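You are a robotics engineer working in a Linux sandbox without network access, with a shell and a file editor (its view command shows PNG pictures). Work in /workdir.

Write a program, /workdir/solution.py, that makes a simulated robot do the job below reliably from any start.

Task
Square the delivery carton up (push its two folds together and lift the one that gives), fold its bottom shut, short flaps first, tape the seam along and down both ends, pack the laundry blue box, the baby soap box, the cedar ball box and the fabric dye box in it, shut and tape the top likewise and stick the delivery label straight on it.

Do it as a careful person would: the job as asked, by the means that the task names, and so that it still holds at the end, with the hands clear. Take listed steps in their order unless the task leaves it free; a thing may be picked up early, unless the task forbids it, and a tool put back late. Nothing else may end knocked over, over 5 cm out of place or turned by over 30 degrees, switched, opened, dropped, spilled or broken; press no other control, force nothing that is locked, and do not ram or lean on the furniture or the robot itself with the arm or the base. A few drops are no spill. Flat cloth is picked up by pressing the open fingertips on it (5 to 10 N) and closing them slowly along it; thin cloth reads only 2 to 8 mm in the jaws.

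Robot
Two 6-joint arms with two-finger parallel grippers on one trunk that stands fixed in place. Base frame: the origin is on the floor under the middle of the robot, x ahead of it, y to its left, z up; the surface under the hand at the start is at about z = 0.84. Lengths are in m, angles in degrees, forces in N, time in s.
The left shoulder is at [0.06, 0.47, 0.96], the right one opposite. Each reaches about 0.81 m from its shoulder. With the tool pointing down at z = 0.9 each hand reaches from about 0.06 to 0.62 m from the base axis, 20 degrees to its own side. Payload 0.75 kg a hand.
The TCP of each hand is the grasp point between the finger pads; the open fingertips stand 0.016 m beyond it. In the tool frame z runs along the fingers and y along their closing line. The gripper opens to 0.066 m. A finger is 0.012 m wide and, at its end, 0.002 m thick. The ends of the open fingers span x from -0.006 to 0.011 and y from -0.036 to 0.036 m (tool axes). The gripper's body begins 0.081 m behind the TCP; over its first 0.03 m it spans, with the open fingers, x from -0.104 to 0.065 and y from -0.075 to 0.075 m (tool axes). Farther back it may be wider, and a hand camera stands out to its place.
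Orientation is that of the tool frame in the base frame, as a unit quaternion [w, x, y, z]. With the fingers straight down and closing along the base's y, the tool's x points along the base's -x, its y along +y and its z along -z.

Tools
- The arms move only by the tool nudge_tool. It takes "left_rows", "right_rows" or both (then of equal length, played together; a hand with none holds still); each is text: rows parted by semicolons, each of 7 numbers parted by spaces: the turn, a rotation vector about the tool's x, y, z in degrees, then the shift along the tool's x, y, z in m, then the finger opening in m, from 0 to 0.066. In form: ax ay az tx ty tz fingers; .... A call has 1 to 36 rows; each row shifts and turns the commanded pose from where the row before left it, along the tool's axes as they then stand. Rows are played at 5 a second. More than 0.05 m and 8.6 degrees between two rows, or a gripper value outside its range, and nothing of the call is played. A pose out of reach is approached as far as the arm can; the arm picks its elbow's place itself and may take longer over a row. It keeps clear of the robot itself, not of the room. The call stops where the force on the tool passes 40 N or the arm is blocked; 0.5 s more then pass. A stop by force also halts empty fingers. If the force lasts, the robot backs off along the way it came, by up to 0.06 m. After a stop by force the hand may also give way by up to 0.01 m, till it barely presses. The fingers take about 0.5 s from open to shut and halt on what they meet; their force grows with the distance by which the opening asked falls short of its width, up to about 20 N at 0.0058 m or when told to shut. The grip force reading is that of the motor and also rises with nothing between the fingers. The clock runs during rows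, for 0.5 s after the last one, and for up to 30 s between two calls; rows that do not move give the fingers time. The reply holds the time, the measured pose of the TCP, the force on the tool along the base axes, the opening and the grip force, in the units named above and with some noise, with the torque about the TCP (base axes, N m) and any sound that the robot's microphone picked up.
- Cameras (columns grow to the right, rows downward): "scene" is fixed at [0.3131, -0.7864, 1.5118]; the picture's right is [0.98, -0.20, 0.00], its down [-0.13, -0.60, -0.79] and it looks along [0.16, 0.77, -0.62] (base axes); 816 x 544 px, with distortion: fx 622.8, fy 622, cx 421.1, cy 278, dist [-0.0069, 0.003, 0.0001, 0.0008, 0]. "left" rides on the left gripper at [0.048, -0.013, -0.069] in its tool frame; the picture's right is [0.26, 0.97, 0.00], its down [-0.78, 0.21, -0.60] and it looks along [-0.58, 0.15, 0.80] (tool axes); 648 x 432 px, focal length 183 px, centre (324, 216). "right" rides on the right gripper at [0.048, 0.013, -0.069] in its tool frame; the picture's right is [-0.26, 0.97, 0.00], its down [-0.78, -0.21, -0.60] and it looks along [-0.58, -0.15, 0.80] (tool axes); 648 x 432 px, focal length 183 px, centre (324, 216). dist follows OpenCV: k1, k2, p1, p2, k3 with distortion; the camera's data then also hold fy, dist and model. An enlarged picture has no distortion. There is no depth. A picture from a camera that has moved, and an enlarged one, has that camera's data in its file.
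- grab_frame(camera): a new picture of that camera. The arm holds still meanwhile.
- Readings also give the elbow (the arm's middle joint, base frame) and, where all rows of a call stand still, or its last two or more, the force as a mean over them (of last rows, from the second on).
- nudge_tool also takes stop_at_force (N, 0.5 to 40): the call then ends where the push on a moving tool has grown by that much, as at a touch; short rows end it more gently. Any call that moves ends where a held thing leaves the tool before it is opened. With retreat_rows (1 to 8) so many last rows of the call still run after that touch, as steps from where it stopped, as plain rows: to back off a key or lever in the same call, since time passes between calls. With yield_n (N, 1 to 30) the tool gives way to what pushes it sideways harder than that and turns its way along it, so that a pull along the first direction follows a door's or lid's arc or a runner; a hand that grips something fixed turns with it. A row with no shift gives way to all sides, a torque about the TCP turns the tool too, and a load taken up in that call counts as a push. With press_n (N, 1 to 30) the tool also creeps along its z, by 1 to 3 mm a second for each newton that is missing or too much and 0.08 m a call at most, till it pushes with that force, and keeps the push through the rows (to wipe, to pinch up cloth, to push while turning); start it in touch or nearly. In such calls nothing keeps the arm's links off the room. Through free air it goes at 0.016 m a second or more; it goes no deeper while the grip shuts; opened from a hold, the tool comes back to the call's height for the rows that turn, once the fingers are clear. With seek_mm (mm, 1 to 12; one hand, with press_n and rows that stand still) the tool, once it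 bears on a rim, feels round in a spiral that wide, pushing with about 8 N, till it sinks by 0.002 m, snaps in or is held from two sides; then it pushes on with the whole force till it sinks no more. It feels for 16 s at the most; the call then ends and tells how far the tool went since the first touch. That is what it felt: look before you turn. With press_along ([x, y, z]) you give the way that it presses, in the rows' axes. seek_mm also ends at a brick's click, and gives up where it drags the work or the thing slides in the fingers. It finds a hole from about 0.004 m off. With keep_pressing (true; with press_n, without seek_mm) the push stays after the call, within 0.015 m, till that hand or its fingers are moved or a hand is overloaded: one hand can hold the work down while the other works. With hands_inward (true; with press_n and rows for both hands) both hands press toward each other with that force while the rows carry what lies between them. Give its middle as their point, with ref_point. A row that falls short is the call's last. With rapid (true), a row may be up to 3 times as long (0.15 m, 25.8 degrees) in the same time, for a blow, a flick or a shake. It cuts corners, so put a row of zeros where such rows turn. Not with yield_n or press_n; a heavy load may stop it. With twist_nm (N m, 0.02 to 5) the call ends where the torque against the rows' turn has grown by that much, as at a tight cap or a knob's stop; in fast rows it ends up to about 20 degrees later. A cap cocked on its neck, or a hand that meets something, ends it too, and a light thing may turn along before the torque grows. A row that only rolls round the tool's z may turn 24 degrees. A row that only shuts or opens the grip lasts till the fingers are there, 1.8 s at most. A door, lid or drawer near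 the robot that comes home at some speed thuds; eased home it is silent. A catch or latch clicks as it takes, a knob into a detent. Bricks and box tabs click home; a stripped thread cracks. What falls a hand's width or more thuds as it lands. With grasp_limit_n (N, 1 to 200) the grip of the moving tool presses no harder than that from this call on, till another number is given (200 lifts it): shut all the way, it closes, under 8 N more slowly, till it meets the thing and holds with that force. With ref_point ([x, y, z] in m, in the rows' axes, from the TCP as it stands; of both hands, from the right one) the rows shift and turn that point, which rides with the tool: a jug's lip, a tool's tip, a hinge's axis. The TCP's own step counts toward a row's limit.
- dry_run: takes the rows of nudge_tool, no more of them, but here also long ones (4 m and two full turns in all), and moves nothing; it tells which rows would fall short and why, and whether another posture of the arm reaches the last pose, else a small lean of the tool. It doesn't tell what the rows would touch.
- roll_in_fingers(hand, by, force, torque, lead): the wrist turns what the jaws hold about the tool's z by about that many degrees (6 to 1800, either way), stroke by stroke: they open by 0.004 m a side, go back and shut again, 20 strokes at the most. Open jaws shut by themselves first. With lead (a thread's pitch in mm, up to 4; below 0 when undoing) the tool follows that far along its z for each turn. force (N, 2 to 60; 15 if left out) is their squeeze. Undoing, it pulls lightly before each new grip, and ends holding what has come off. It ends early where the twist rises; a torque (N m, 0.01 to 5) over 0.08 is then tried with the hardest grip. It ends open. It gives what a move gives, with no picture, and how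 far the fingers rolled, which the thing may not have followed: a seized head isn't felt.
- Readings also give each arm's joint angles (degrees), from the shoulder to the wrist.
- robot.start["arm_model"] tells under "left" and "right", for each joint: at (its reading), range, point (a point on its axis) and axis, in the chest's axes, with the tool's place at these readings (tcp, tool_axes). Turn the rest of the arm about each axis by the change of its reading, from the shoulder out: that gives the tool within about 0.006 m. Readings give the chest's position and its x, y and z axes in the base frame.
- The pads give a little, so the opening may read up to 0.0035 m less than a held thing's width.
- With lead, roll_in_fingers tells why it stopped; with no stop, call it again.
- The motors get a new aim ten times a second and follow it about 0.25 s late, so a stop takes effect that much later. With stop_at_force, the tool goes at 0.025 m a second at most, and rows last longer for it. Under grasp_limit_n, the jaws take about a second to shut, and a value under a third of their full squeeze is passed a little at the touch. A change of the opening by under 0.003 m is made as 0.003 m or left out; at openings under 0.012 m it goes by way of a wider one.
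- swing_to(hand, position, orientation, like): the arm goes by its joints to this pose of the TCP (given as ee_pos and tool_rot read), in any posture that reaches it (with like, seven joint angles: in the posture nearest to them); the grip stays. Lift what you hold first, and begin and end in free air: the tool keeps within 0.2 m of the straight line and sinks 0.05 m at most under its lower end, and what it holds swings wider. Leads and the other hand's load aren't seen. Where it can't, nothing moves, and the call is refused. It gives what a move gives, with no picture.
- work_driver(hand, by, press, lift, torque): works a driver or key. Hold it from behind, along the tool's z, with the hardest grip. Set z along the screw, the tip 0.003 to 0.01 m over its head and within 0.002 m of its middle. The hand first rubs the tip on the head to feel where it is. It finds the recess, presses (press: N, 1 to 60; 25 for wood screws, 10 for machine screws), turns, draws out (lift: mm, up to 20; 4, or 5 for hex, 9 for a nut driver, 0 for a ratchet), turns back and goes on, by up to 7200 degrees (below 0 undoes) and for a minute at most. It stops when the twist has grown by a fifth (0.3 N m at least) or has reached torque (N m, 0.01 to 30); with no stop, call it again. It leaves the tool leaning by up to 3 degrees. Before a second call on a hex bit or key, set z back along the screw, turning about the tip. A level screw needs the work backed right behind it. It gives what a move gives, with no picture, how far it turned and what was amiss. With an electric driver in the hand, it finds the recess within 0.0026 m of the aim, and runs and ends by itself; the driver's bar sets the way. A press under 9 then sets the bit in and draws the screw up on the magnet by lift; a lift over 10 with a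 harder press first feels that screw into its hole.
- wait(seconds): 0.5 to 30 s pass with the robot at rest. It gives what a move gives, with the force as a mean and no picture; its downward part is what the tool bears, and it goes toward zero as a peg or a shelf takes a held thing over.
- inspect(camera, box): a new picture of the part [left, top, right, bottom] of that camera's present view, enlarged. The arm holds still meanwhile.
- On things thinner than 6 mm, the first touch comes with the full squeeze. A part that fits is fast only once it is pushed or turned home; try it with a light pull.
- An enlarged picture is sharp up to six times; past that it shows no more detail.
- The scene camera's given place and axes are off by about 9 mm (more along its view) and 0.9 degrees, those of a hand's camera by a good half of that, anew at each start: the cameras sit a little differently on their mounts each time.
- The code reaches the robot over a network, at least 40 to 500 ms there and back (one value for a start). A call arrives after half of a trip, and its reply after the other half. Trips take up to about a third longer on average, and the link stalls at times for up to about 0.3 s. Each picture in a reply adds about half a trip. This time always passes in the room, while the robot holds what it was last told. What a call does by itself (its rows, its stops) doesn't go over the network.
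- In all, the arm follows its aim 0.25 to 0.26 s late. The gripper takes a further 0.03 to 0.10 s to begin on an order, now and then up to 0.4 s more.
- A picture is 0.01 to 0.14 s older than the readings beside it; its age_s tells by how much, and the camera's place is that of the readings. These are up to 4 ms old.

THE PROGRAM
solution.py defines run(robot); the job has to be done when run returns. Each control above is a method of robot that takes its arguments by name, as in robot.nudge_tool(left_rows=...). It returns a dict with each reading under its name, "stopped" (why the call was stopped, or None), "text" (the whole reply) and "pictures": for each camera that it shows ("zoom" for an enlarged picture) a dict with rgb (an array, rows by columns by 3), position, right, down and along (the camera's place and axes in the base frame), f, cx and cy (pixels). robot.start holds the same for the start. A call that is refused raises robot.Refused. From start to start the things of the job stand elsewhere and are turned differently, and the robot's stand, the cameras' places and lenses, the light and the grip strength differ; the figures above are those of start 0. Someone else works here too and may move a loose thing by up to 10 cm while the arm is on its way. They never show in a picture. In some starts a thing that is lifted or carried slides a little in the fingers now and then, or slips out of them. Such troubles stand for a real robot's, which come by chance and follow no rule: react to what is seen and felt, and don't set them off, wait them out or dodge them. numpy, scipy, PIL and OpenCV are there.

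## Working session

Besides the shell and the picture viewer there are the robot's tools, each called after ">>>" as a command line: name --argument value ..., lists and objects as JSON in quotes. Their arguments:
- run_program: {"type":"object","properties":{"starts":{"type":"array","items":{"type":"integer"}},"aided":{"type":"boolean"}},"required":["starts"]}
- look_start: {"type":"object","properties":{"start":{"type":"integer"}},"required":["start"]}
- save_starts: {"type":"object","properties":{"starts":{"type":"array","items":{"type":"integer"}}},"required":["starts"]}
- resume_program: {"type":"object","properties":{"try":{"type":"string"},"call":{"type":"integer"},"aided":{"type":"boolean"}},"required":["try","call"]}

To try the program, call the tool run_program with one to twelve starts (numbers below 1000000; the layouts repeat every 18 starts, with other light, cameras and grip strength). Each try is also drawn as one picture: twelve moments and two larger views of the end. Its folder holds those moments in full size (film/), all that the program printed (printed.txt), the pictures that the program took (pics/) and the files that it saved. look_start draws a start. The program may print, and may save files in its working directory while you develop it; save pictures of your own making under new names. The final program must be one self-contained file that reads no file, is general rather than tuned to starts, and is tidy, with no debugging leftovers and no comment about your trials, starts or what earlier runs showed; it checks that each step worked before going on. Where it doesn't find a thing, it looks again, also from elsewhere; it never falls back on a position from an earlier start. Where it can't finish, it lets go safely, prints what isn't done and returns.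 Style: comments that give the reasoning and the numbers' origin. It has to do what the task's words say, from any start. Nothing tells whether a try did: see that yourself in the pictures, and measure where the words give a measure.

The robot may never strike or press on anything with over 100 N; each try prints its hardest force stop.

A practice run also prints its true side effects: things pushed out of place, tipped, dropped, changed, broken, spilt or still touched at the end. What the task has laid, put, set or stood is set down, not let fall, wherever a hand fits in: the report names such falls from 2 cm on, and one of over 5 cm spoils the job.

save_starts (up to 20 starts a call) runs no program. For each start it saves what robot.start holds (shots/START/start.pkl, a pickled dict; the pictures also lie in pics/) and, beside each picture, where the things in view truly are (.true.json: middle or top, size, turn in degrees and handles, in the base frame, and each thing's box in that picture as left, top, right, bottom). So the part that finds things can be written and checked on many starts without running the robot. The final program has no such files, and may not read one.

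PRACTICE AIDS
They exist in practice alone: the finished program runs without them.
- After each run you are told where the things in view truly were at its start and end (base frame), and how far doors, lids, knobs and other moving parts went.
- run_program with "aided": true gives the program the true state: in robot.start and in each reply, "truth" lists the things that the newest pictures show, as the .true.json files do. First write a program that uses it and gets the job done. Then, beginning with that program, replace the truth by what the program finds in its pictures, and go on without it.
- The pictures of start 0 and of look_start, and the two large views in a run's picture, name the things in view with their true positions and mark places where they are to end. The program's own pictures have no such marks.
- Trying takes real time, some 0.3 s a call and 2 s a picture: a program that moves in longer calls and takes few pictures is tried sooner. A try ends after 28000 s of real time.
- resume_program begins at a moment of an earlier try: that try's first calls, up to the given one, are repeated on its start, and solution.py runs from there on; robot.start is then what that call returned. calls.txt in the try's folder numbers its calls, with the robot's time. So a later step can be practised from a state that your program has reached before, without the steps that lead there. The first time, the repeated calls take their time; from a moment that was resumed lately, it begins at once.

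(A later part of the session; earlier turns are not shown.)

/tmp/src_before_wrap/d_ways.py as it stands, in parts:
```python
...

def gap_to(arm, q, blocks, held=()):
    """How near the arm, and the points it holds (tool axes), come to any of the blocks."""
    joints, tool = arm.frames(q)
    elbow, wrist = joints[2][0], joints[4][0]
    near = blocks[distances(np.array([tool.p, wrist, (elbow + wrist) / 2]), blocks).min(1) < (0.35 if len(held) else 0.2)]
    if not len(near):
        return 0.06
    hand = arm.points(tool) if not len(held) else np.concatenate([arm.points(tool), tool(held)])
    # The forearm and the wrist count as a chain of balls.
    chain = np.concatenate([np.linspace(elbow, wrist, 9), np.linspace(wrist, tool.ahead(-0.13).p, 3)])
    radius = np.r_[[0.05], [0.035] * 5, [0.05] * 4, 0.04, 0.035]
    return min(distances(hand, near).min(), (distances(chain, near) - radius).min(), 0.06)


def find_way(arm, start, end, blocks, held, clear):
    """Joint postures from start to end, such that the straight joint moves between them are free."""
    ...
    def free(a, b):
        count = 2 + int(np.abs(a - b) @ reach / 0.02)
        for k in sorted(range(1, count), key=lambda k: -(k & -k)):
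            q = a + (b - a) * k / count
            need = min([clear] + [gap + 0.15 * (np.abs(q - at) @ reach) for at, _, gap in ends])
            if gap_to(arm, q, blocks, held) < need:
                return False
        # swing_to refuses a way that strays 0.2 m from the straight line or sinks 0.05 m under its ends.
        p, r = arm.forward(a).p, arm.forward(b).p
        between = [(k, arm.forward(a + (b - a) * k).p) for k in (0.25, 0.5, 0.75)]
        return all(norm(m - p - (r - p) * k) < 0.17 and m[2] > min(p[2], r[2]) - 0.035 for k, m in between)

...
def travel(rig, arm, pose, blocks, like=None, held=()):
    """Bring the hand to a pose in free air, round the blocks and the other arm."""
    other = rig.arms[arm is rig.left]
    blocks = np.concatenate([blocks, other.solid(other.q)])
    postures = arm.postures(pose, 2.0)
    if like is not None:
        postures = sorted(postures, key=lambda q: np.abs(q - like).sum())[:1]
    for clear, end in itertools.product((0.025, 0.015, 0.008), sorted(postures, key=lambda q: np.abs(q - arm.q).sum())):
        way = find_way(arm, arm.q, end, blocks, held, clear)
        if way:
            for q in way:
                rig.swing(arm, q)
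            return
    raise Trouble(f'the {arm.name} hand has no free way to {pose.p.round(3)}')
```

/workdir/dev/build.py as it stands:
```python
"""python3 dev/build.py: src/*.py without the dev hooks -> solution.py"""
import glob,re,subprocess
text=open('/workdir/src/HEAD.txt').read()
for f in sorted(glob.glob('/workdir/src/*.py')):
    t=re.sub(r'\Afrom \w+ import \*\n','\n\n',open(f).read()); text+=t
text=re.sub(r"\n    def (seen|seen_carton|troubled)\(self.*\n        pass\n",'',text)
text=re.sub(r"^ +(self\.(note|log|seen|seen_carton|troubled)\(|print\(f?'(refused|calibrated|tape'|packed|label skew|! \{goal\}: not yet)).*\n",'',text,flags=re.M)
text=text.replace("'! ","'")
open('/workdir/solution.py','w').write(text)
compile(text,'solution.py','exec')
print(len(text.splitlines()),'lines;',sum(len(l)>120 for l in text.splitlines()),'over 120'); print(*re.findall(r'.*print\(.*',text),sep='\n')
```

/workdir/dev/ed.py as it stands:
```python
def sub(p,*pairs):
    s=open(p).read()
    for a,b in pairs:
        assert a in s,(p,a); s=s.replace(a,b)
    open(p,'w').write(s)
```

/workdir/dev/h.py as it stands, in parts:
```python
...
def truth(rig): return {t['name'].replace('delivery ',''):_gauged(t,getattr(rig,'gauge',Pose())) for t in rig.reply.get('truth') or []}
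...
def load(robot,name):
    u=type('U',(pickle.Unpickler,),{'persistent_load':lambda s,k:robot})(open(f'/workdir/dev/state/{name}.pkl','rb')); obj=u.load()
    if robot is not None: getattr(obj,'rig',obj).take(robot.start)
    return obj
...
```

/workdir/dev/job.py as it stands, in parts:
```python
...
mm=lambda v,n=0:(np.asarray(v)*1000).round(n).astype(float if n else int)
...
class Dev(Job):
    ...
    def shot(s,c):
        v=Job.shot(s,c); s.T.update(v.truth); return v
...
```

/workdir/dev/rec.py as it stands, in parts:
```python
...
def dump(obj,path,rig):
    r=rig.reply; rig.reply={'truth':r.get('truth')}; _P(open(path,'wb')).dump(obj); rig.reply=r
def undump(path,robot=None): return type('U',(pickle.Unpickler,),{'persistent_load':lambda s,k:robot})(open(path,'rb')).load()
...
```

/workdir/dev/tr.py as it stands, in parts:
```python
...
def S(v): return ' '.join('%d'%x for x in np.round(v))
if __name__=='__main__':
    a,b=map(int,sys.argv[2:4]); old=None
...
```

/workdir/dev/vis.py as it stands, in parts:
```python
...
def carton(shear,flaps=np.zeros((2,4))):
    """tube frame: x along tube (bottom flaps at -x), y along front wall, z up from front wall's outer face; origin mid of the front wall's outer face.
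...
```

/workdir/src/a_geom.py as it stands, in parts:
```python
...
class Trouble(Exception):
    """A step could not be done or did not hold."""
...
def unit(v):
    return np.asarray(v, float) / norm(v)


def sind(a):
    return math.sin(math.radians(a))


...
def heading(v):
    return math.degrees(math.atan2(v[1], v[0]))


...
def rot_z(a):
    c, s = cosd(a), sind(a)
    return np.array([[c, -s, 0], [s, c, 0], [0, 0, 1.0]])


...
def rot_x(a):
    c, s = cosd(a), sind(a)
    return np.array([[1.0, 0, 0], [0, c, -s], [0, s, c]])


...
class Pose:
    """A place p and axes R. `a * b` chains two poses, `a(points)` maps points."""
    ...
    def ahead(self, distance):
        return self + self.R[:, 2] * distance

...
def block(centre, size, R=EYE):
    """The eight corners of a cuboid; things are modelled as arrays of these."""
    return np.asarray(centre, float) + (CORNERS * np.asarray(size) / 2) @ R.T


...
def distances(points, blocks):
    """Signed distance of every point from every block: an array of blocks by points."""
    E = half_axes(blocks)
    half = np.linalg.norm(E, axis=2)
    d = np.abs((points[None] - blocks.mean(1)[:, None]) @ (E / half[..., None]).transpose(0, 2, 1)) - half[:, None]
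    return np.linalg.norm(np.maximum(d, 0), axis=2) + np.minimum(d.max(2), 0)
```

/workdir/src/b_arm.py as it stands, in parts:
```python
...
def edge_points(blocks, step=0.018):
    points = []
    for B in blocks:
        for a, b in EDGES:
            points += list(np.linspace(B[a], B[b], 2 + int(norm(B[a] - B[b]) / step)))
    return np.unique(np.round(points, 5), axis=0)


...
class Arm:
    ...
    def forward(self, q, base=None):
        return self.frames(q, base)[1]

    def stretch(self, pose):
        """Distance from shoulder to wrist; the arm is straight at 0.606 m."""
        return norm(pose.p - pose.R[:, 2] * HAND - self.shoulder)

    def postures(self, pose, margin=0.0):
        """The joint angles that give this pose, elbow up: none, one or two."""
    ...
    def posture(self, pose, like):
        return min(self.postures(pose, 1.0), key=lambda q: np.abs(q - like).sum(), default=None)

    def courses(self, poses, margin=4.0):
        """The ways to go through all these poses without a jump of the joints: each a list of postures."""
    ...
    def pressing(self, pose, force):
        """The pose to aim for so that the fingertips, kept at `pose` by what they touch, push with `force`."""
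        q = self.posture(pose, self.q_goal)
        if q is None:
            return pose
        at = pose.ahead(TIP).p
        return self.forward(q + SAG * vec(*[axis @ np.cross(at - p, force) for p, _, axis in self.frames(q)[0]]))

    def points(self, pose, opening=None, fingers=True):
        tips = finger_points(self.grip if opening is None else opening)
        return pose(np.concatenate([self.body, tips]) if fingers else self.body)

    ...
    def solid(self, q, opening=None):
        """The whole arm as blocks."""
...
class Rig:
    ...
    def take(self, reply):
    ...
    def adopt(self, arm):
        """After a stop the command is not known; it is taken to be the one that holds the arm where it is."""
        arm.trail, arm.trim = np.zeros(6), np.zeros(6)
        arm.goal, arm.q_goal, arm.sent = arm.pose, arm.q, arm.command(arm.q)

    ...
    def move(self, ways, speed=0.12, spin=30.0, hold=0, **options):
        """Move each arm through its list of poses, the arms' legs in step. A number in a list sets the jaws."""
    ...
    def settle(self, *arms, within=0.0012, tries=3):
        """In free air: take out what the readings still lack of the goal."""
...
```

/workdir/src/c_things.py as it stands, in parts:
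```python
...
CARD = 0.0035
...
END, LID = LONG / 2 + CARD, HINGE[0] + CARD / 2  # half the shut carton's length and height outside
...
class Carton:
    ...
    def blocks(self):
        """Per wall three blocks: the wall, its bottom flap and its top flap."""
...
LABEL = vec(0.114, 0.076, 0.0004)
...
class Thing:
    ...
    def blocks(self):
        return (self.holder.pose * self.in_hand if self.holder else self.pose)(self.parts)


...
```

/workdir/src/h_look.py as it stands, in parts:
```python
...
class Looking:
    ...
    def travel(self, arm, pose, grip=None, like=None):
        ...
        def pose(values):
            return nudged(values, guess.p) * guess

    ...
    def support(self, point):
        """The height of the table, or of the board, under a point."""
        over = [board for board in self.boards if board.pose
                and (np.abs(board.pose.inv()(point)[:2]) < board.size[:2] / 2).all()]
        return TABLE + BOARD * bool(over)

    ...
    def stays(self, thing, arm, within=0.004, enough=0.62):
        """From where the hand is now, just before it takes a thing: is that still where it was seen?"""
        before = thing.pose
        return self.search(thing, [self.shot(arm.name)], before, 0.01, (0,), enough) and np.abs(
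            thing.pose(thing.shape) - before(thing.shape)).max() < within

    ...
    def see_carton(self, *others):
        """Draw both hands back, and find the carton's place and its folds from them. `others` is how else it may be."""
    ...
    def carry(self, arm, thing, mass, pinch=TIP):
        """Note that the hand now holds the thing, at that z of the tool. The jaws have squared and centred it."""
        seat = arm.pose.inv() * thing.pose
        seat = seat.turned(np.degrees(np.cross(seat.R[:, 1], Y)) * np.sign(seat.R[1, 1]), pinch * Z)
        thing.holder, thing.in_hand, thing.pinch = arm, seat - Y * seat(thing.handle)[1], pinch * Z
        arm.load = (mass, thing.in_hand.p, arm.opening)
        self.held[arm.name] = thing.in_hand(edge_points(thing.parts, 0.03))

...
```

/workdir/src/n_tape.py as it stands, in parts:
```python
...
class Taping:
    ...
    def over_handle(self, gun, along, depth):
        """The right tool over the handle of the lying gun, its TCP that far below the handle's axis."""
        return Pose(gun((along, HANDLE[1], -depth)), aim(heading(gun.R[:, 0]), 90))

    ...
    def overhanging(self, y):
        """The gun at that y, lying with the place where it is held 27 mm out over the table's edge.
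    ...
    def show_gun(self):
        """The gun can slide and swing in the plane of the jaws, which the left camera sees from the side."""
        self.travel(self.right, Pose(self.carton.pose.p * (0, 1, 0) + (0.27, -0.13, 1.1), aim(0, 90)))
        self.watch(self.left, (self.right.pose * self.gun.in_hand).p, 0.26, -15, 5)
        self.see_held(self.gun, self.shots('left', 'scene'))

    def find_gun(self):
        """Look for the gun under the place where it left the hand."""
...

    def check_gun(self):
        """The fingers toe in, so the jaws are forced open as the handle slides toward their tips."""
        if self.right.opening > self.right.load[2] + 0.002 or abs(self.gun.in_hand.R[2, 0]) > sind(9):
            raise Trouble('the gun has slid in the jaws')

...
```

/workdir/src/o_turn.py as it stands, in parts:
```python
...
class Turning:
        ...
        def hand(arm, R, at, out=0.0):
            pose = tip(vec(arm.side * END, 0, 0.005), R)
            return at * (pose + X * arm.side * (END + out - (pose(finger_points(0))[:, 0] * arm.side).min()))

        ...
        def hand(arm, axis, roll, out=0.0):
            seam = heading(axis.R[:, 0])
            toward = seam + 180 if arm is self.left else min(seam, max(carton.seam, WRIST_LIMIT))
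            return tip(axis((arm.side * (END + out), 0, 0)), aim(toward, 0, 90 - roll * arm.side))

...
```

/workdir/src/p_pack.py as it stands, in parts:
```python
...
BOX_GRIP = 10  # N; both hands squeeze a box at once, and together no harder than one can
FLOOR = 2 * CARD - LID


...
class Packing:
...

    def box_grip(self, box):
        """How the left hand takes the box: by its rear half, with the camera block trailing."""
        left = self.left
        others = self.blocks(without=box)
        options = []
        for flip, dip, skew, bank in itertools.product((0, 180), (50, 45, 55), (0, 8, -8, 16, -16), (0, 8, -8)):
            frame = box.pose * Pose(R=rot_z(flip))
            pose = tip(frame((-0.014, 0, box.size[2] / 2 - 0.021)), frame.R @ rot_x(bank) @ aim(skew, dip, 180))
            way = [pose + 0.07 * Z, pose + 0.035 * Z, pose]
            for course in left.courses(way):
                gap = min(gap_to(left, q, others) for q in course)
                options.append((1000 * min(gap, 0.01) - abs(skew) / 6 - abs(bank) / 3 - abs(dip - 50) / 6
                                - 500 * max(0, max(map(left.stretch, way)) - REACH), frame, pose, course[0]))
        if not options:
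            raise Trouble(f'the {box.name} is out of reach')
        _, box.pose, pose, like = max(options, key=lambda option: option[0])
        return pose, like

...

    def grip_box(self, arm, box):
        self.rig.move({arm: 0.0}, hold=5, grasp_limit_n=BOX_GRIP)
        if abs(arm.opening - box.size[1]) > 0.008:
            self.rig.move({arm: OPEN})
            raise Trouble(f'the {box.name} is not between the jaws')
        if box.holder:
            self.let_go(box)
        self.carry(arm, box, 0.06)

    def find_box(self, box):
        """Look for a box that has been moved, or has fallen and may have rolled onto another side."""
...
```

```bash
cd /workdir; cat >> dev/job.py <<'E'
def graft(robot,src,step):
    """take up the state of another run of the same start, wherever the arms are now"""
    builtins.print=_p
    j=undump(f'/workdir/runs/{src}/before_{step}.pkl',robot); j.rig.take(robot.start); j.rig.job=j
    for a in j.rig.arms: a.grip=a.opening; j.rig.adopt(a)
    return j
E
cat > solution.py <<'E'
import sys; sys.path.insert(0,'/workdir/dev')
from job import *
def run(robot):
    j=graft(robot,'134_start3008','pack1'); rig,L=j.rig,j.left; box=j.boxes[0]
    j.see_carton(); j.find_box(box)
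    def show(tag):
        v=j.shot('left'); t=v.truth.get(box.name); print(tag,t and (mm(t['centre']),t['yaw'],t['tilt']),'tip',mm(L.pose.ahead(TIP).p),'goal',mm(L.goal.ahead(TIP).p),L.force)
    top=box.pose.p+vec(0.008,0,box.size[2]/2); R=aim(0,45,180)
    P=tip(top,R); print(gap_to(L,L.posture(P,L.q),j.blocks(without=box)), gap_to(L,L.posture(tip(top,aim(0,45)),L.q),j.blocks(without=box)))
    P=tip(top+0.004*Z,aim(0,45))
    j.travel(L,P.ahead(-0.05),0.025); rig.move({L:P+0.006*Z},speed=0.05); rig.settle(L); show('over')
    down=L.pressing(P,-4*Z); rig.move({L:down},speed=0.03); show('pressed')
    for k in range(1,5):
        rig.move({L:L.pressing(P-X*0.015*k,-4*Z)},speed=0.04); show(k)
    rig.move({L:P-X*0.06+0.05*Z}); show('off')
E
```

```text
(no output)
```

>>> resume_program --try "133_start3008" --call 368 --aided true

```text
start 3008: the program ran to its end; ended at 694 s after 24 calls; force stops 0; side effects: none; picture: runs/135_start3008/film.png
truly, at the start (base frame, m): laundry blue box middle [0.489, 0.25, 0.869], turned -90.0 degrees; delivery carton inside top [0.45, -0.065, 0.918], turned -90.0 degrees; baby soap box middle [0.489, 0.14, 0.868], turned -90.0 degrees; cedar ball box middle [0.404, 0.25, 0.87], turned -90.0 degrees; fabric dye box middle [0.404, 0.14, 0.867], turned -90.0 degrees; delivery label middle [0.614, 0.195, 0.926], turned -90.0 degrees; goods board middle [0.534, 0.195, 0.845], turned -90.0 degrees; delivery carton front bottom flap middle [0.406, -0.065, 0.842], turned to 0.0 degrees (shut 90.0, open 0.0); delivery carton left bottom flap middle [0.41, -0.03, 0.848], turned to 0.0 degrees (shut 90.0, open 0.0); delivery carton back bottom flap middle [0.406, -0.215, 0.851], turned to 0.0 degrees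 (shut 90.0, open 0.0); delivery carton right bottom flap middle [0.41, -0.25, 0.844], turned to -0.0 degrees (shut 90.0, open 0.0); label feeder middle [0.64, 0.194, 0.888], turned -90.0 degrees; delivery carton left wall middle [0.495, -0.03, 0.848], turned to 2.0 degrees (shut 90.0, open 0.0); delivery carton back wall middle [0.495, -0.215, 0.851], turned to 178.0 degrees (shut 90.0, open 0.0); delivery carton right wall middle [0.495, -0.25, 0.844], turned to 2.0 degrees (shut 90.0, open 0.0); delivery carton left top flap middle [0.58, -0.03, 0.848], turned to 0.0 degrees (shut 90.0, open 0.0)
truly, at the end (base frame, m): delivery carton middle [0.331, -0.183, 0.892], turned 132.0 degrees; laundry blue box middle [0.549, 0.217, 0.869], turned -90.0 degrees; delivery carton inside top [0.387, -0.131, 0.848], turned 132.0 degrees; baby soap box middle [0.489, 0.14, 0.868], turned -90.0 degrees; cedar ball box middle [0.404, 0.25, 0.87], turned -90.0 degrees; fabric dye box middle [0.404, 0.14, 0.867], turned -90.0 degrees; delivery label middle [0.614, 0.195, 0.926], turned -90.0 degrees; goods board middle [0.534, 0.195, 0.845], turned -90.0 degrees; delivery carton front top flap middle [0.315, -0.198, 0.975], turned to -34.2 degrees (shut 90.0, open 0.0); label feeder middle [0.64, 0.194, 0.888], turned -90.0 degrees; delivery carton left top flap middle [0.461, -0.212, 0.977], turned to 1.2 degrees (shut 90.0, open 0.0); delivery carton right top flap middle [0.312, -0.048, 0.977], turned to 1.3 degrees (shut 90.0, open 0.0); delivery carton back top flap middle [0.459, -0.061, 0.973], turned to -37.8 degrees (shut 90.0, open 0.0); delivery carton back wall middle [0.442, -0.077, 0.892], turned to 91.4 degrees (shut 90.0, open 0.0); delivery carton left wall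 middle [0.462, -0.213, 0.892], turned to 88.6 degrees (shut 90.0, open 0.0); delivery carton right wall middle [0.311, -0.047, 0.892], turned to 88.6 degrees (shut 90.0, open 0.0)
truly, parts that move: delivery carton front bottom flap turns from 90 (shut) to 0 (open) degrees: 0 at the start, -0.1 to 90.4 on the way, 90.2 at the end; delivery carton left bottom flap turns from 90 (shut) to 0 (open) degrees: 0 at the start, 0 to 148.8 on the way, 89.9 at the end; delivery carton back bottom flap turns from 90 (shut) to 0 (open) degrees: 0 at the start, 0 to 90.4 on the way, 90 at the end; delivery carton right bottom flap turns from 90 (shut) to 0 (open) degrees: -0 at the start, -0 to 150.7 on the way, 89.9 at the end; delivery carton left wall turns from 90 (shut) to 0 (open) degrees: 2 at the start, 2 to 133.1 on the way, 88.6 at the end; delivery carton back wall turns from 90 (shut) to 0 (open) degrees: 178 at the start, 46.9 to 178 on the way, 91.4 at the end; delivery carton right wall turns from 90 (shut) to 0 (open) degrees: 2 at the start, 2 to 133.1 on the way, 88.6 at the end; delivery carton left top flap turns from 90 (shut) to 0 (open) degrees: 0 at the start, 0 to 1.2 on the way, 1.2 at the end
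```

```bash
cd /workdir; cat $(ls -d runs/*|tail -1)/log.txt
```

```text
[6] see carton 0.87 [386 -134 892] s 132 sh 88 [-38 2 -34 1] err [0.3 -1. -0.3] -0.1 -0.3 [0 0 0 -1]
[9] see laundry 0.87 err [-0. -0.8 -0. ] yaw -0.9
[9] see laundry 0.78 err [-2.3 -0.7 2.9] yaw 2.0
-0.002502455540948415 0.013764974613336273
over (array([552, 212, 869]), -90.66644817278662, 0) tip [560 211 898] goal [560 211 897] [-10.8 7.1 1.9]
pressed (array([552, 212, 869]), -90.66644817278662, 0) tip [561 211 893] goal [559 212 885] [0.3 -2.9 11. ]
1 (array([550, 212, 871]), -90.66644817278662, 6) tip [548 212 894] goal [544 212 885] [13.6 -7.4 -0.2]
2 (array([540, 212, 877]), -90.66644817278662, 30) tip [532 212 895] goal [529 212 885] [9.7 -7. 1. ]
3 (array([552, 212, 869]), -90.66644817278662, 0) tip [515 212 886] goal [514 212 886] [12.4 -8.9 -4.5]
4 (array([552, 212, 869]), -90.66644817278662, 0) tip [499 211 885] goal [499 212 886] [10.9 -8.5 -5.1]
off (array([552, 212, 869]), -90.66644817278662, 0) tip [499 210 940] goal [500 211 941] [-1. 1. -7.4]
```

```bash
cd /workdir; ls runs | tail -3; head -3 solution.py; python3 dev/build.py; cmp solution.py dev/state/cand_133.py && echo rebuilt; ls runs/1[123]*/before_pack1.pkl | wc -l; nproc; sed -n '/def shift_carton/,+36p' src/*.py | head -12
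```

```text
134_start3005
134_start3008
135_start3008
import sys; sys.path.insert(0,'/workdir/dev')
from job import *
def run(robot):
2555 lines; 0 over 120
            print('Even after three strips, the tape does not show everywhere.')
            print(f'{goal}: {trouble}')
                print(f'get clear: {trouble}')
            print(f'Not everything is back in its place, because {trouble}.')
        print(f'Stopped, because {trouble}. Not done: {", ".join(step[0] for step in steps)}.')
        print(f'The arms are not folded up, because {trouble}.')
rebuilt
53
2
    def shift_carton(self, place):
        """Slide the standing carton to a place between the shut fingertips of both hands, set on its end walls.

        Only for a carton that its folded flaps keep square: an open tube would fall flat."""
        carton, rig = self.carton, self.rig
        goal = Pose(vec(*place.p[:2], carton.pose.p[2]), place.R)
        way = [carton.pose.toward(goal, share) for share in np.linspace(0, 1, 5)]
        blocks = self.blocks(without=carton)

        def hand(arm, R, at, out=0.0):
            pose = tip(vec(arm.side * END, 0, 0.005), R)
            return at * (pose + X * arm.side * (END + out - (pose(finger_points(0))[:, 0] * arm.side).min()))
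```

```bash
cd /workdir; cat > dev/mc.py <<'E'
"""moved boxes: how often is the grip blocked?"""
from job import *
import copy
def jobs():
    seen={}
    for f in sorted(glob.glob('/workdir/runs/1[123]*/before_pack1.pkl')):
        seen[int(f.split('start')[1].split('/')[0])%18]=f
    return sorted(seen.items())
def cases(n,seed=0):
    rng=np.random.default_rng(seed)
    for lay,f in jobs():
        j=undump(f,None); j.left.grip=OPEN; poses=[b.pose for b in j.boxes]
        for c in range(n):
            k=int(rng.integers(4))
            for i,b in enumerate(j.boxes): b.pose=poses[i] if i>=k else None
            b=j.boxes[k]
            while True:
                d=rot_z(rng.uniform(0,360))@X*rng.uniform(.03,.1); b.pose=poses[k]+d
                pts=b.pose(edge_points(b.parts,.006)); o=np.concatenate([t.blocks() for t in (j.carton,j.feeder,*j.boxes) if t.pose and t is not b])
                if distances(pts,o).min()>.005 and j.support(b.pose.p)>TABLE: break
            yield lay,k,d,j,b
def nearest(j,b):
    pts=b.pose(edge_points(b.parts,.006))
    return min((round(distances(pts,t.blocks()).min()*1000),getattr(t,'name','carton').split()[-1 if t is j.feeder else 0]) for t in (j.carton,j.feeder,*j.boxes) if t.pose and t is not b)
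if __name__=='__main__':
    G=[];t=time.time()
    for lay,k,d,j,b in cases(6):
        try: pose,q=j.box_grip(b)
        except Trouble as e: print(lay,k,mm(d),e); continue
        L=j.left; o=j.blocks(without=b); g=min(gap_to(L,L.posture(pose+z*Z,q),o) for z in (0,.035,.07)); G.append(g)
        if g<.005 or L.stretch(pose)>REACH: print(lay,k,mm(d[:2]),'gap',mm(g),'stretch',mm(L.stretch(pose)),nearest(j,b))
    G=np.array(G); print(len(G),(G<0).mean(),(G<.003).mean(),(G<.005).mean(),(time.time()-t)/len(G))
E
cd dev; python3 mc.py
```

```text
1 0 [ 50 -22] gap -2 stretch 445 (16, 'baby')
1 0 [-36  25] gap 4 stretch 405 (5, 'cedar')
2 0 [ 52 -20] gap -1 stretch 482 (18, 'feeder')
3 1 [49 22] gap 0 stretch 401 (18, 'feeder')
3 1 [ 35 -30] gap 2 stretch 431 (34, 'feeder')
4 1 [-18  46] gap 0 stretch 538 (22, 'cedar')
7 0 [ 51 -55] gap 0 stretch 407 (7, 'baby')
7 1 [43 -3] gap 2 stretch 429 (22, 'feeder')
8 0 [ 54 -33] gap -1 stretch 411 (10, 'baby')
8 0 [ 52 -60] gap 2 stretch 400 (7, 'baby')
8 1 [57 28] gap -2 stretch 424 (15, 'feeder')
9 0 [ 56 -43] gap -4 stretch 413 (12, 'baby')
9 1 [55 -1] gap -3 stretch 454 (15, 'feeder')
10 1 [-29 -11] gap 0 stretch 497 (13, 'fabric')
10 0 [-27 -23] gap -4 stretch 540 (13, 'baby')
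10 1 [-13 -37] gap 4 stretch 491 (29, 'fabric')
11 1 [28 14] gap 0 stretch 423 (42, 'feeder')
11 1 [42 11] gap 0 stretch 422 (29, 'feeder')
11 1 [ 39 -14] gap 0 stretch 448 (36, 'feeder')
12 1 [ 25 -52] gap 2 stretch 492 (48, 'feeder')
12 0 [70 -9] gap 3 stretch 438 (5, 'feeder')
13 1 [-32  27] gap 1 stretch 416 (11, 'fabric')
14 0 [ 70 -18] gap -6 stretch 503 (5, 'feeder')
14 0 [ 56 -24] gap 3 stretch 471 (17, 'baby')
16 1 [-19 -30] gap 2 stretch 460 (25, 'fabric')
17 1 [ 49 -38] gap 0 stretch 471 (19, 'feeder')
108 0.1111111111111111 0.2222222222222222 0.24074074074074073 0.19924730283242684
```

```bash
cd /workdir; cat > solution.py <<'E'
import sys; sys.path.insert(0,'/workdir/dev')
from job import *
def run(robot):
    j=graft(robot,'134_start3005','tape'); rig,R=j.rig,j.right; g=j.gun; R.grip=0.
    j.gun_home=g.pose; g.pose=j.overhanging(g.pose.p[1])
    deep=j.over_handle(g.pose,HANDLE[0],GUN_DEPTH); now=R.pose; R.pose=deep; j.carry(R,g,.2,-GUN_DEPTH); R.pose=now
    print('opening',R.opening); j.show_gun(); dump(j,'before_x.pkl',rig)
    low=j.overhanging(g.pose.p[1])*g.in_hand.inv(); print(low.p,low.R[:,2],[q.round() for z in (0,.025,.09) for q in R.postures(low+z*Z)])
    q=R.posture(low+.09*Z,FROM_ABOVE); print(q is not None and gap_to(R,q,j.blocks(),j.held['right']))
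E
```

```text
(no output)
```

>>> resume_program --try "133_start3005" --call 246 --aided true

```text
start 3005: the program ran to its end; ended at 435 s after 4 calls; force stops 0; side effects: pc gun is still touched; picture: runs/136_start3005/film.png
truly, at the start (base frame, m): laundry blue box middle [0.435, 0.2, 0.869], turned -90.0 degrees; delivery carton inside top [0.4, -0.115, 0.918], turned -90.0 degrees; baby soap box middle [0.435, 0.09, 0.868], turned -90.0 degrees; cedar ball box middle [0.35, 0.2, 0.87], turned -90.0 degrees; fabric dye box middle [0.35, 0.09, 0.867], turned -90.0 degrees; delivery label middle [0.56, 0.145, 0.926], turned -90.0 degrees; delivery carton front bottom flap middle [0.356, -0.115, 0.842], turned to 0.0 degrees (shut 90.0, open 0.0); delivery carton back bottom flap middle [0.356, -0.265, 0.851], turned to 0.0 degrees (shut 90.0, open 0.0); delivery carton left bottom flap middle [0.36, -0.08, 0.848], turned to 0.0 degrees (shut 90.0, open 0.0); delivery carton right bottom flap middle [0.36, -0.3, 0.844], turned to -0.0 degrees (shut 90.0, open 0.0); delivery carton back wall middle [0.445, -0.265, 0.851], turned to 178.0 degrees (shut 90.0, open 0.0); delivery carton left wall middle [0.445, -0.08, 0.848], turned to 2.0 degrees (shut 90.0, open 0.0); delivery carton right wall middle [0.445, -0.3, 0.844], turned to 2.0 degrees (shut 90.0, open 0.0); goods board middle [0.48, 0.145, 0.845], turned -90.0 degrees; delivery carton front top flap middle [0.534, -0.115, 0.842], turned to 0.0 degrees (shut 90.0, open 0.0); delivery carton left top flap middle [0.53, -0.08, 0.848], turned to 0.0 degrees (shut 90.0, open 0.0)
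truly, at the end (base frame, m): delivery carton middle [0.451, -0.093, 0.966], turned 125.0 degrees; laundry blue box middle [0.435, 0.2, 0.869], turned -90.0 degrees; baby soap box middle [0.435, 0.09, 0.868], turned -90.0 degrees; cedar ball box middle [0.35, 0.2, 0.87], turned -90.0 degrees; delivery label middle [0.56, 0.145, 0.926], turned -90.0 degrees; red tape gun middle [0.345, -0.271, 1.111], turned 0.0 degrees; delivery carton back bottom flap middle [0.347, -0.159, 1.04], turned to 53.1 degrees (shut 90.0, open 0.0); delivery carton back wall middle [0.322, -0.176, 0.966], turned to 92.6 degrees (shut 90.0, open 0.0); delivery carton right bottom flap middle [0.342, -0.075, 1.012], turned to 91.9 degrees (shut 90.0, open 0.0); delivery carton front bottom flap middle [0.426, -0.11, 1.04], turned to 52.9 degrees (shut 90.0, open 0.0); delivery carton left bottom flap middle [0.43, -0.194, 1.012], turned to 91.6 degrees (shut 90.0, open 0.0); delivery carton left wall middle [0.451, -0.226, 0.966], turned to 87.4 degrees (shut 90.0, open 0.0); delivery carton back top flap middle [0.322, -0.176, 0.878], turned to 1.0 degrees (shut 90.0, open 0.0); delivery carton left top flap middle [0.451, -0.226, 0.882], turned to -0.0 degrees (shut 90.0, open 0.0); tape gun board middle [0.476, -0.492, 0.845], turned -92.0 degrees; goods board middle [0.48, 0.145, 0.845], turned -90.0 degrees
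truly, parts that move: delivery carton front bottom flap turns from 90 (shut) to 0 (open) degrees: 0 at the start, -0.1 to 90.4 on the way, 52.9 at the end; delivery carton back bottom flap turns from 90 (shut) to 0 (open) degrees: 0 at the start, 0 to 90.4 on the way, 53.1 at the end; delivery carton left bottom flap turns from 90 (shut) to 0 (open) degrees: 0 at the start, 0 to 151.5 on the way, 91.6 at the end; delivery carton right bottom flap turns from 90 (shut) to 0 (open) degrees: -0 at the start, -0 to 152 on the way, 91.9 at the end; delivery carton back wall turns from 90 (shut) to 0 (open) degrees: 178 at the start, 47.4 to 178 on the way, 92.6 at the end; delivery carton left wall turns from 90 (shut) to 0 (open) degrees: 2 at the start, 2 to 132.6 on the way, 87.4 at the end; delivery carton right wall turns from 90 (shut) to 0 (open) degrees: 2 at the start, 2 to 132.6 on the way, 87.4 at the end; delivery carton front top flap turns from 90 (shut) to 0 (open) degrees: 0 at the start, -1.8 to 1.4 on the way, -0.2 at the end
```

```bash
cd /workdir; cat $(ls -d runs/*|tail -1)/log.txt; python3 dev/build.py
```

```text
opening 0.0152
[5] see gun held 0.63 roller err [-4 1 -5] piv 17.5 true 18.5 [-68 16 -14]
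[0.246 -0.52 0.844] [0.3 0.043 -0.953] [array([-25., -23., 161., 20., 29., -42.]), array([-25., -23., 161., -160., -29., 138.]), array([-25., -29., 158., 16., 37., -36.]), array([-25., -29., 158., -164., -37., 144.]), array([-25., -39., 149., 12., 55., -30.]), array([-25., -39., 149., -168., -55., 150.])]
0.06
2555 lines; 0 over 120
            print('Even after three strips, the tape does not show everywhere.')
            print(f'{goal}: {trouble}')
                print(f'get clear: {trouble}')
            print(f'Not everything is back in its place, because {trouble}.')
        print(f'Stopped, because {trouble}. Not done: {", ".join(step[0] for step in steps)}.')
        print(f'The arms are not folded up, because {trouble}.')
```

```bash
cd /workdir/dev; cat > /tmp/w.py <<'E'
import sys; sys.path.insert(0,'/workdir/dev')
from job import *
j=undump('/workdir/runs/136_start3005/before_x.pkl',None); R,L=j.right,j.left; g=j.gun
low=j.overhanging(g.pose.p[1])*g.in_hand.inv(); B=np.concatenate([j.blocks(),L.solid(L.q)]); H=j.held['right']
print('now',R.q.round(),R.pose.p,gap_to(R,R.q,B,H),gap_to(R,R.q,j.carton.blocks(),H))
P=R.postures(low+.09*Z,2.); e=sorted(P,key=lambda q:np.abs(q-FROM_ABOVE).sum())[0]; print(e.round())
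for k in np.linspace(0,1,9):
    q=R.q+(e-R.q)*k; print(k,R.forward(q).p.round(3),round(gap_to(R,q,B,H),3))
for c in (.025,.015,.008):
    t=time.time(); w=find_way(R,R.q,e,B,H,c); print(c,w and [q.round() for q in w],time.time()-t)
E
python3 /tmp/w.py
```

```text
now [ 41. -15.  98.   0.  97.  40.] [ 0.272 -0.289  1.098] 0.002407418123800076 0.002407418123800076
[-25. -39. 149.  12.  55. -30.]
0.0 [ 0.271 -0.289  1.097] 0.002
0.125 [ 0.285 -0.321  1.079] 0.004
0.25 [ 0.294 -0.354  1.059] 0.001
0.375 [ 0.297 -0.386  1.04 ] 0.021
0.5 [ 0.295 -0.418  1.019] 0.044
0.625 [ 0.289 -0.448  0.999] 0.06
0.75 [ 0.278 -0.475  0.978] 0.06
0.875 [ 0.264 -0.499  0.956] 0.06
1.0 [ 0.246 -0.52   0.934] 0.06
0.025 [array([ 41.,  -7.,  66.,   0., 122.,  40.]), array([-25., -39., 149.,  12.,  55., -30.])] 0.1466526985168457
0.015 [array([ 41.,  -7.,  66.,   0., 122.,  40.]), array([-25., -39., 149.,  12.,  55., -30.])] 0.1843581199645996
0.008 [array([ 41.,  -7.,  66.,   0., 122.,  40.]), array([-25., -39., 149.,  12.,  55., -30.])] 0.1505451202392578
```

```bash
cd /workdir; cat > /tmp/e2.py <<'E'
import sys; sys.path.insert(0,'/workdir/dev')
from ed import sub
sub('src/d_ways.py',
("def gap_to(arm, q, blocks, held=()):","def gap_to(arm, q, blocks, held=(), opening=None):"),
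("    hand = arm.points(tool) if not len(held) else np.concatenate([arm.points(tool), tool(held)])\n",
 "    hand = np.concatenate([arm.points(tool, opening), tool(np.reshape(held, (-1, 3)))])\n"),
("            need = min([clear] + [gap + 0.15 * (np.abs(q - at) @ reach) for at, _, gap in ends])\n",
 "            # From a tight place at either end, the gap has to widen along the way.\n            need = min([clear] + [gap + 6 * clear * (np.abs(q - at) @ reach) for at, _, gap in ends])\n"),
("    for clear, end in itertools.product((0.025, 0.015, 0.008), sorted(postures, key=lambda q: np.abs(q - arm.q).sum())):\n",
 "    postures.sort(key=lambda q: np.abs(q - arm.q).sum())\n    for clear, end in itertools.product((0.025, 0.015, 0.008, 0.004), postures):\n"))
sub('src/n_tape.py',
('''        """The gun can slide and swing in the plane of the jaws, which the left camera sees from the side."""
        self.travel(self.right, Pose(self.carton.pose.p * (0, 1, 0) + (0.27, -0.13, 1.1), aim(0, 90)))
''','''        """The gun can slide and swing in the plane of the jaws, which the left camera sees from the side.

        Once it has slid, its nose hangs up to 0.1 m lower, and has to clear the carton all the same."""
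        height = 1.2 if self.gun_has_slid() else 1.13
        self.travel(self.right, Pose(self.carton.pose.p * (0, 1, 0) + (0.27, -0.13, height), aim(0, 90)))
'''),
('''    def check_gun(self):
        """The fingers toe in, so the jaws are forced open as the handle slides toward their tips."""
        if self.right.opening > self.right.load[2] + 0.002 or abs(self.gun.in_hand.R[2, 0]) > sind(9):
            raise''','''    def gun_has_slid(self):
        """The fingers toe in, so the jaws are forced open as the handle slides toward their tips."""
        return self.right.opening > self.right.load[2] + 0.002 or abs(self.gun.in_hand.R[2, 0]) > sind(9)

    def check_gun(self):
        if self.gun_has_slid():
            raise'''))
s=open('src/p_pack.py').read()
a=s.index('    def box_grip(self, box):'); b=s.index('    def grip_box(self, arm, box):')
s=s[:a]+'''    def neighbours(self, box):
        """What stands round a box. The label counts as thick, or it would slip between the points of the hand."""
        return np.concatenate([self.blocks(without=box), [self.label.pose(block((0, 0, 0), LABEL + 0.012 * Z))]])

    def box_grip(self, box, place):
        """How the left hand takes the box from a place: by its rear half, with the camera block trailing.

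        Returns the gap that this leaves, the box's pose with its rear toward the hand, the tool's, and the posture."""
        left, others, options = self.left, self.neighbours(box), []
        overhead = distances(np.concatenate([place(edge_points(box.parts)) + z * Z for z in (0.03, 0.05)]), others)
        for flip, dip, skew, bank in itertools.product((0, 180), (50, 45, 55), (0, 8, -8, 16, -16), (0, 8, -8)):
            frame = place * Pose(R=rot_z(flip))
            pose = tip(frame((-0.014, 0, box.size[2] / 2 - 0.021)), frame.R @ rot_x(bank) @ aim(skew, dip, 180))
            way = [pose + z * Z for z in (0.07, 0.045, 0.02, 0)]
            for course in left.courses(way)[:1]:
                gap = min(overhead.min(), *(gap_to(left, q, others, opening=OPEN) for q in course))
                options.append((1000 * min(gap, 0.01) - abs(skew) / 6 - abs(bank) / 3 - abs(dip - 50) / 6
                                - 500 * max(0, max(map(left.stretch, way)) - REACH), gap, frame, pose, course[0]))
        return max(options, key=lambda option: option[0])[1:] if options else (-1, place, None, None)

    def nudges(self, box, shift, others):
        """The ways for the left hand to slide a box by `shift`: pinched by an end, or pushed along from behind.

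        Each is the gap that it leaves, whether it pinches, the opening, the tool's first pose and its posture."""
        left, (length, width, height) = self.left, box.size
        for flip, roll, dip, bank, pinch in itertools.product((0, 180), (180, 0), (55, 35, 80), (0, 1, -1), (1, 0)):
            frame = box.pose * Pose(R=rot_z(flip))
            if pinch:  # the jaws tilt the box by their own bank, so that stays small
                point, opening, bank = (0.012 - length / 2, 0, height / 2 - 0.013), width + 0.012, bank * 12
            elif dip < 60 and unit(shift) @ frame.R[:, 0] > 0.99:  # both fingertips push, so that it keeps straight
                point, opening, bank = (-0.008 - length / 2, 0, 0.002), 0.02, bank * 35
            else:
                continue
            pose = tip(frame(point), frame.R @ rot_x(bank) @ aim(0, dip, roll))
            way = [pose.ahead(-0.04), *(pose + shift * k / 3 for k in range(4)), pose.ahead(-0.04) + shift]
            for course in left.courses(way)[:1] if max(map(left.stretch, way)) < REACH else ():
                yield min(gap_to(left, q, others, opening=opening) for q in course), pinch, opening, pose, course[0]

    def best_nudge(self, box):
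        """Where to slide a hemmed-in box, and how. Where no slide frees it, a long push makes way for a second one."""
        others, options = self.neighbours(box), []
        outline = box.pose(edge_points(box.parts, 0.01))
        outline = outline[outline[:, 2] > box.pose.p[2]]
        for length, angle in itertools.product((0.03, 0.06, 0.09), range(0, 360, 45)):
            shift = box.pose.R @ rot_z(angle) @ X * length
            gaps = [distances(outline + shift * share, others).min() for share in np.linspace(0, 1, 10)]
            level = {self.support(point) for point in box.pose.p + (0 * X, shift, shift + 0.015 * unit(shift))}
            if min(gaps) > min(gaps[0], 0.005) - 0.002 and len(level) == 1 and (box.pose.p + shift)[0] > self.table_edge + 0.04:
                ways = [way for way in self.nudges(box, shift, others) if way[0] > 0.002]
                if ways:
                    way = max(ways, key=lambda way: min(way[0], 0.007) + 0.002 * way[1])
                    room = min(self.box_grip(box, box.pose + shift)[0], 0.008)
                    merit = room - 0.02 * length if room > CRAMPED else 0.02 * min(length, 0.06) - 0.01
                    options.append((merit + min(way[0], 0.007) / 2, shift, *way[1:]))
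        return max(options, key=lambda option: option[0])[1:] if options else None

    def free_box(self, box, shift, pinch, opening, pose, like):
        rig, left = self.rig, self.left
        self.travel(left, pose.ahead(-0.04), opening, like)
        seat = box.pose.inv() * pose
        if self.stays(box, left):
            pose = box.pose * seat
            rig.move({left: pose.ahead(-0.02)}, speed=0.06)
            rig.settle(left)
            rig.move({left: pose}, speed=0.04)
            if pinch:
                rig.move({left: 0.0}, hold=5, grasp_limit_n=BOX_GRIP)
            rig.move({left: [pose + shift, float(opening), pose.ahead(-0.04) + shift]}, speed=0.04)
            box.pose = box.pose + shift

    def pick_box(self, box):
        """A box that someone has moved may stand too near its neighbours for the grip; it is first slid clear."""
        rig, left = self.rig, self.left
        for tries_left in range(6)[::-1]:
            gap, box.pose, pose, like = self.box_grip(box, box.pose)
            nudge = gap < CRAMPED and tries_left > 1 and self.best_nudge(box)
            if nudge:
                self.free_box(box, *nudge)
            elif gap < -0.003:
                raise Trouble(f'the hand does not fit round the {box.name}')
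            elif self.reach_for_box(box, pose, like):
                self.grip_box(left, box)
                return rig.move({left: left.goal + 0.07 * Z}, speed=0.08)
            self.find_box(box)
        raise Trouble(f'the {box.name} does not stay where it was seen')

    def reach_for_box(self, box, pose, like):
        """Bring the open jaws round a box. Tells whether it was still there, as seen twice on the way down."""
        rig, left, grip = self.rig, self.left, box.pose.inv() * pose
        self.travel(left, pose + 0.07 * Z, OPEN, like)
        if not self.stays(box, left):
            return False
        pose = box.pose * grip
        rig.move({left: pose + 0.03 * Z}, speed=0.1)
        rig.settle(left)
        there = self.stays(box, left, 0.006)
        rig.move({left: pose + 0.07 * Z * (not there)}, speed=0.05)
        return there

'''+s[b:]
s=s.replace("FLOOR = 2 * CARD - LID\n","CRAMPED = 0.003  # with a smaller gap, the errors of sight and of the arm may bring the hand against a neighbour\nFLOOR = 2 * CARD - LID\n")
open('src/p_pack.py','w').write(s)
E
python3 /tmp/e2.py; cat > dev/mc2.py <<'E'
from mc import *
n=int(sys.argv[1]); seed=int(sys.argv[2]); tot=bad=cr=0
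if seed==0:
  for lay,f in jobs():
    j=undump(f,None); o=[]
    for b in j.boxes: o.append(j.box_grip(b,b.pose)[0]); b.pose=None
    print(lay,mm(o),end=' ')
  print()
for lay,k,d,j,b in cases(n,seed):
    tot+=1; g=j.box_grip(b,b.pose)[0]
    if g>=CRAMPED: continue
    cr+=1; o=[lay,k,mm(d[:2]),nearest(j,b),'gap',mm(g)]; t=time.time()
    for _ in range(4):
        N=j.best_nudge(b)
        if not N: o.append('NONE'); break
        b.pose=b.pose+N[0]; g=j.box_grip(b,b.pose)[0]; R=N[3].R
        o+=['|','pinch' if N[1] else 'push',mm(N[0][:2]),'h%.0f d%.0f'%(heading(R[:,2]),math.degrees(math.asin(-R[2,2]))),'->',mm(g)]
        if g>=CRAMPED: break
    bad+=g<CRAMPED; print(*o,'%.0fs'%(time.time()-t),'BAD'*int(g<CRAMPED),flush=True)
print(tot,cr,bad)
E
cd dev; timeout 560 python3 mc2.py 4 0
```

```text
0 [13  6 15  9] 1 [13  6 15  9] 2 [13  6 12  9] 3 [13  6 12  9] 4 [13  6 15  9] 5 [13  6 12  9] 6 [13  6 12  9] 7 [13  6 15  9] 8 [13  6 15  9] 9 [13  6 15  9] 10 [13  6 12  9] 11 [13  6 15  9] 12 [13  6 15  9] 13 [13  6 15  9] 14 [13  6 15  9] 15 [13  6 12  9] 16 [13  6 15  9] 17 [13  6 15  9] 
1 0 [ 50 -22] (16, 'baby') gap -5 | pinch [-21  22] h-83 d34 -> 13 3s 
3 0 [ 52 -20] (17, 'baby') gap -5 | pinch [-21  21] h-81 d34 -> 13 3s 
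5 1 [49 22] (22, 'feeder') gap -6 | pinch [-60   0] h40 d74 -> 9 2s 
5 0 [ 68 -15] (7, 'feeder') gap -5 | push [  0 -30] h-51 d42 -> -11 | push [  0 -30] h-69 d28 -> -13 NONE 3s BAD
11 0 [ 51 -55] (7, 'baby') gap -6 | push [ -1 -30] h-52 d42 -> -10 | push [ -1 -30] h-52 d42 -> -13 NONE 3s BAD
12 1 [43 -3] (30, 'feeder') gap -5 | push [  0 -30] h-51 d42 -> -4 NONE 2s BAD
13 0 [ 54 -33] (11, 'baby') gap -6 | pinch [-21  21] h-82 d34 -> 11 3s 
13 0 [ 52 -60] (8, 'baby') gap -8 | push [  0 -30] h-51 d42 -> -9 NONE 1s BAD
14 1 [57 28] (17, 'feeder') gap -6 | push [ -1 -30] h-52 d42 -> -6 | push [ -1 -30] h-52 d42 -> -4 NONE 2s BAD
14 0 [ 56 -43] (13, 'baby') gap -7 | pinch [-21  22] h-83 d34 -> 10 1s 
14 1 [55 -1] (18, 'feeder') gap -5 | push [ -1 -30] h-52 d42 -> -4 NONE 1s BAD
16 0 [-29 -11] (14, 'cedar') gap -2 | pinch [30 -1] h-142 d74 -> 13 2s 
16 0 [-27 -23] (12, 'baby') gap 0 | pinch [30 -1] h87 d80 -> 11 3s 
17 1 [-13 -37] (29, 'fabric') gap 2 | pinch [ 1 60] h-90 d80 -> 6 2s 
17 1 [28 14] (39, 'feeder') gap -4 NONE 1s BAD
72 15 7
```

```bash
cd /workdir/dev; cat > /tmp/d.py <<'E'
import sys; sys.path.insert(0,'/workdir/dev')
from mc import *
J=dict(jobs())
def case(lay,k,d):
    j=undump(J[lay],None)
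    for b in j.boxes[:k]: b.pose=None
    b=j.boxes[k]; b.pose=b.pose+vec(*d,0)/1000; return j,b
for lay,k,d in ((17,1,(28,14)),(14,1,(55,-31)),(5,0,(68,-15))):
    j,b=case(lay,k,d); L=j.left; o=j.neighbours(b); print(lay,'box',mm(b.pose.p),'label',mm(j.label.pose.p),'feeder',mm(j.feeder.pose.p),'carton',mm(j.carton.pose.p))
    T=dict(room=j.room,carton=j.carton.blocks(),feeder=j.feeder.blocks(),label=o[-1:],board=j.boards[1].blocks(),**{x.name[:4]:x.blocks() for x in j.boxes if x.pose and x is not b})
    for sh in (-X*.03,):
      for g,pinch,op,pose,q in sorted(j.nudges(b,sh,o),key=lambda w:-w[0])[:6]:
        q=L.posture(pose,q); R=pose.R
        print('  ',mm(g),pinch,'h%.0f d%.0f'%(heading(R[:,2]),math.degrees(math.asin(-R[2,2]))),q.round(),{n:int(mm(gap_to(L,q,B,opening=op))) for n,B in T.items() if gap_to(L,q,B,opening=op)<.008})
E
python3 /tmp/d.py; grep -n "^FEEDER\|^LABEL" ../src/*.py; python3 - <<'E'
import json,glob
for f in glob.glob('/workdir/shots/17/**/*.true.json',recursive=True):
    d=json.load(open(f)); d=d if isinstance(d,list) else d.get('things',d)
    for t in d:
        if 'label' in t['name']: print(t)
E
```

```text
17 box [461 100 868] label [557 141 926] feeder [582 141 888] carton [ 334 -119  892]
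   0 1 h-91 d35 [-22.  31.  99. -72.  53. -63.] {'room': 5, 'feeder': 3, 'label': 0}
   -2 1 h-91 d35 [-22.  31.  99. -72.  53. 117.] {'feeder': 3, 'label': -2}
   -3 1 h-74 d53 [-31.  24. 100. -44.  36.  95.] {'label': -3}
   -3 1 h-82 d34 [-24.  28. 105. -81.  46. -46.] {'room': 1, 'feeder': 6, 'label': -2}
   -3 1 h-41 d74 [ -40.   28.   85.   -0.   52. -129.] {'label': -3}
   -4 1 h-41 d74 [-40.  28.  85.  -0.  52.  51.] {'label': -4}
14 box [535   0 868] label [605  84 926] feeder [637  85 888] carton [ 385 -171  892]
   -5 1 h-75 d53 [ -35.   46.   61.  -31.   48. -105.] {'feeder': -5, 'label': -5}
   -6 1 h-75 d53 [-35.  46.  61. -31.  48.  75.] {'feeder': -6, 'label': -3}
   -11 1 h-83 d34 [-30.  46.  70. -67.  46. -70.] {'room': 1, 'feeder': -11, 'label': -6, 'board': -5}
   -12 1 h-83 d34 [-30.  46.  70. -67.  46. 110.] {'feeder': -12, 'label': -6}
   -24 1 h-91 d35 [-29.  51.  61. -61.  56. -86.] {'room': 5, 'feeder': -24, 'label': -5, 'board': -5}
   -26 1 h-91 d35 [-29.  51.  61. -61.  56.  94.] {'feeder': -26, 'label': -3}
5 box [501 238 869] label [557 198 926] feeder [588 198 888] carton [ 337 -120  892]
   1 1 h-82 d34 [ -4.  29. 104. -70.  60. -43.] {'room': 3, 'feeder': 1}
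   0 1 h-82 d34 [ -4.  29. 104. -70.  60. 137.] {'feeder': 0}
   0 1 h-99 d34 [ -4.  36.  89. -59.  75. 108.] {'feeder': 0}
   0 1 h-90 d35 [ -4.  32.  97. -63.  67. 122.] {'feeder': 0}
   0 1 h-74 d53 [-12.  22. 103. -47.  47. 113.] {'feeder': 0}
   -1 1 h-107 d53 [-10.  34.  82. -38.  74.  91.] {'feeder': -1}
../src/c_things.py:102:LABEL = vec(0.114, 0.076, 0.0004)
../src/c_things.py:103:FEEDER = vec(0.118, 0.12, 0.075)
../src/q_label.py:5:LABEL_Y = 0.036  # its place on the lid, from the seam
{'name': 'delivery label', 'centre': [0.56, 0.145, 0.926], 'size': [0.076, 0.114, 0.0], 'yaw': -90.0, 'tilt': 0, 'foot_top_z': [0.925, 0.927], 'box': [229, 318, 319, 363]}
{'name': 'delivery label', 'centre': [0.56, 0.145, 0.926], 'size': [0.076, 0.114, 0.0], 'yaw': -90.0, 'tilt': 0, 'foot_top_z': [0.925, 0.927]}
{'name': 'delivery label', 'centre': [0.56, 0.145, 0.926], 'size': [0.076, 0.114, 0.0], 'yaw': -90.0, 'tilt': 0, 'foot_top_z': [0.925, 0.927], 'box': [286, 274, 333, 312]}
```

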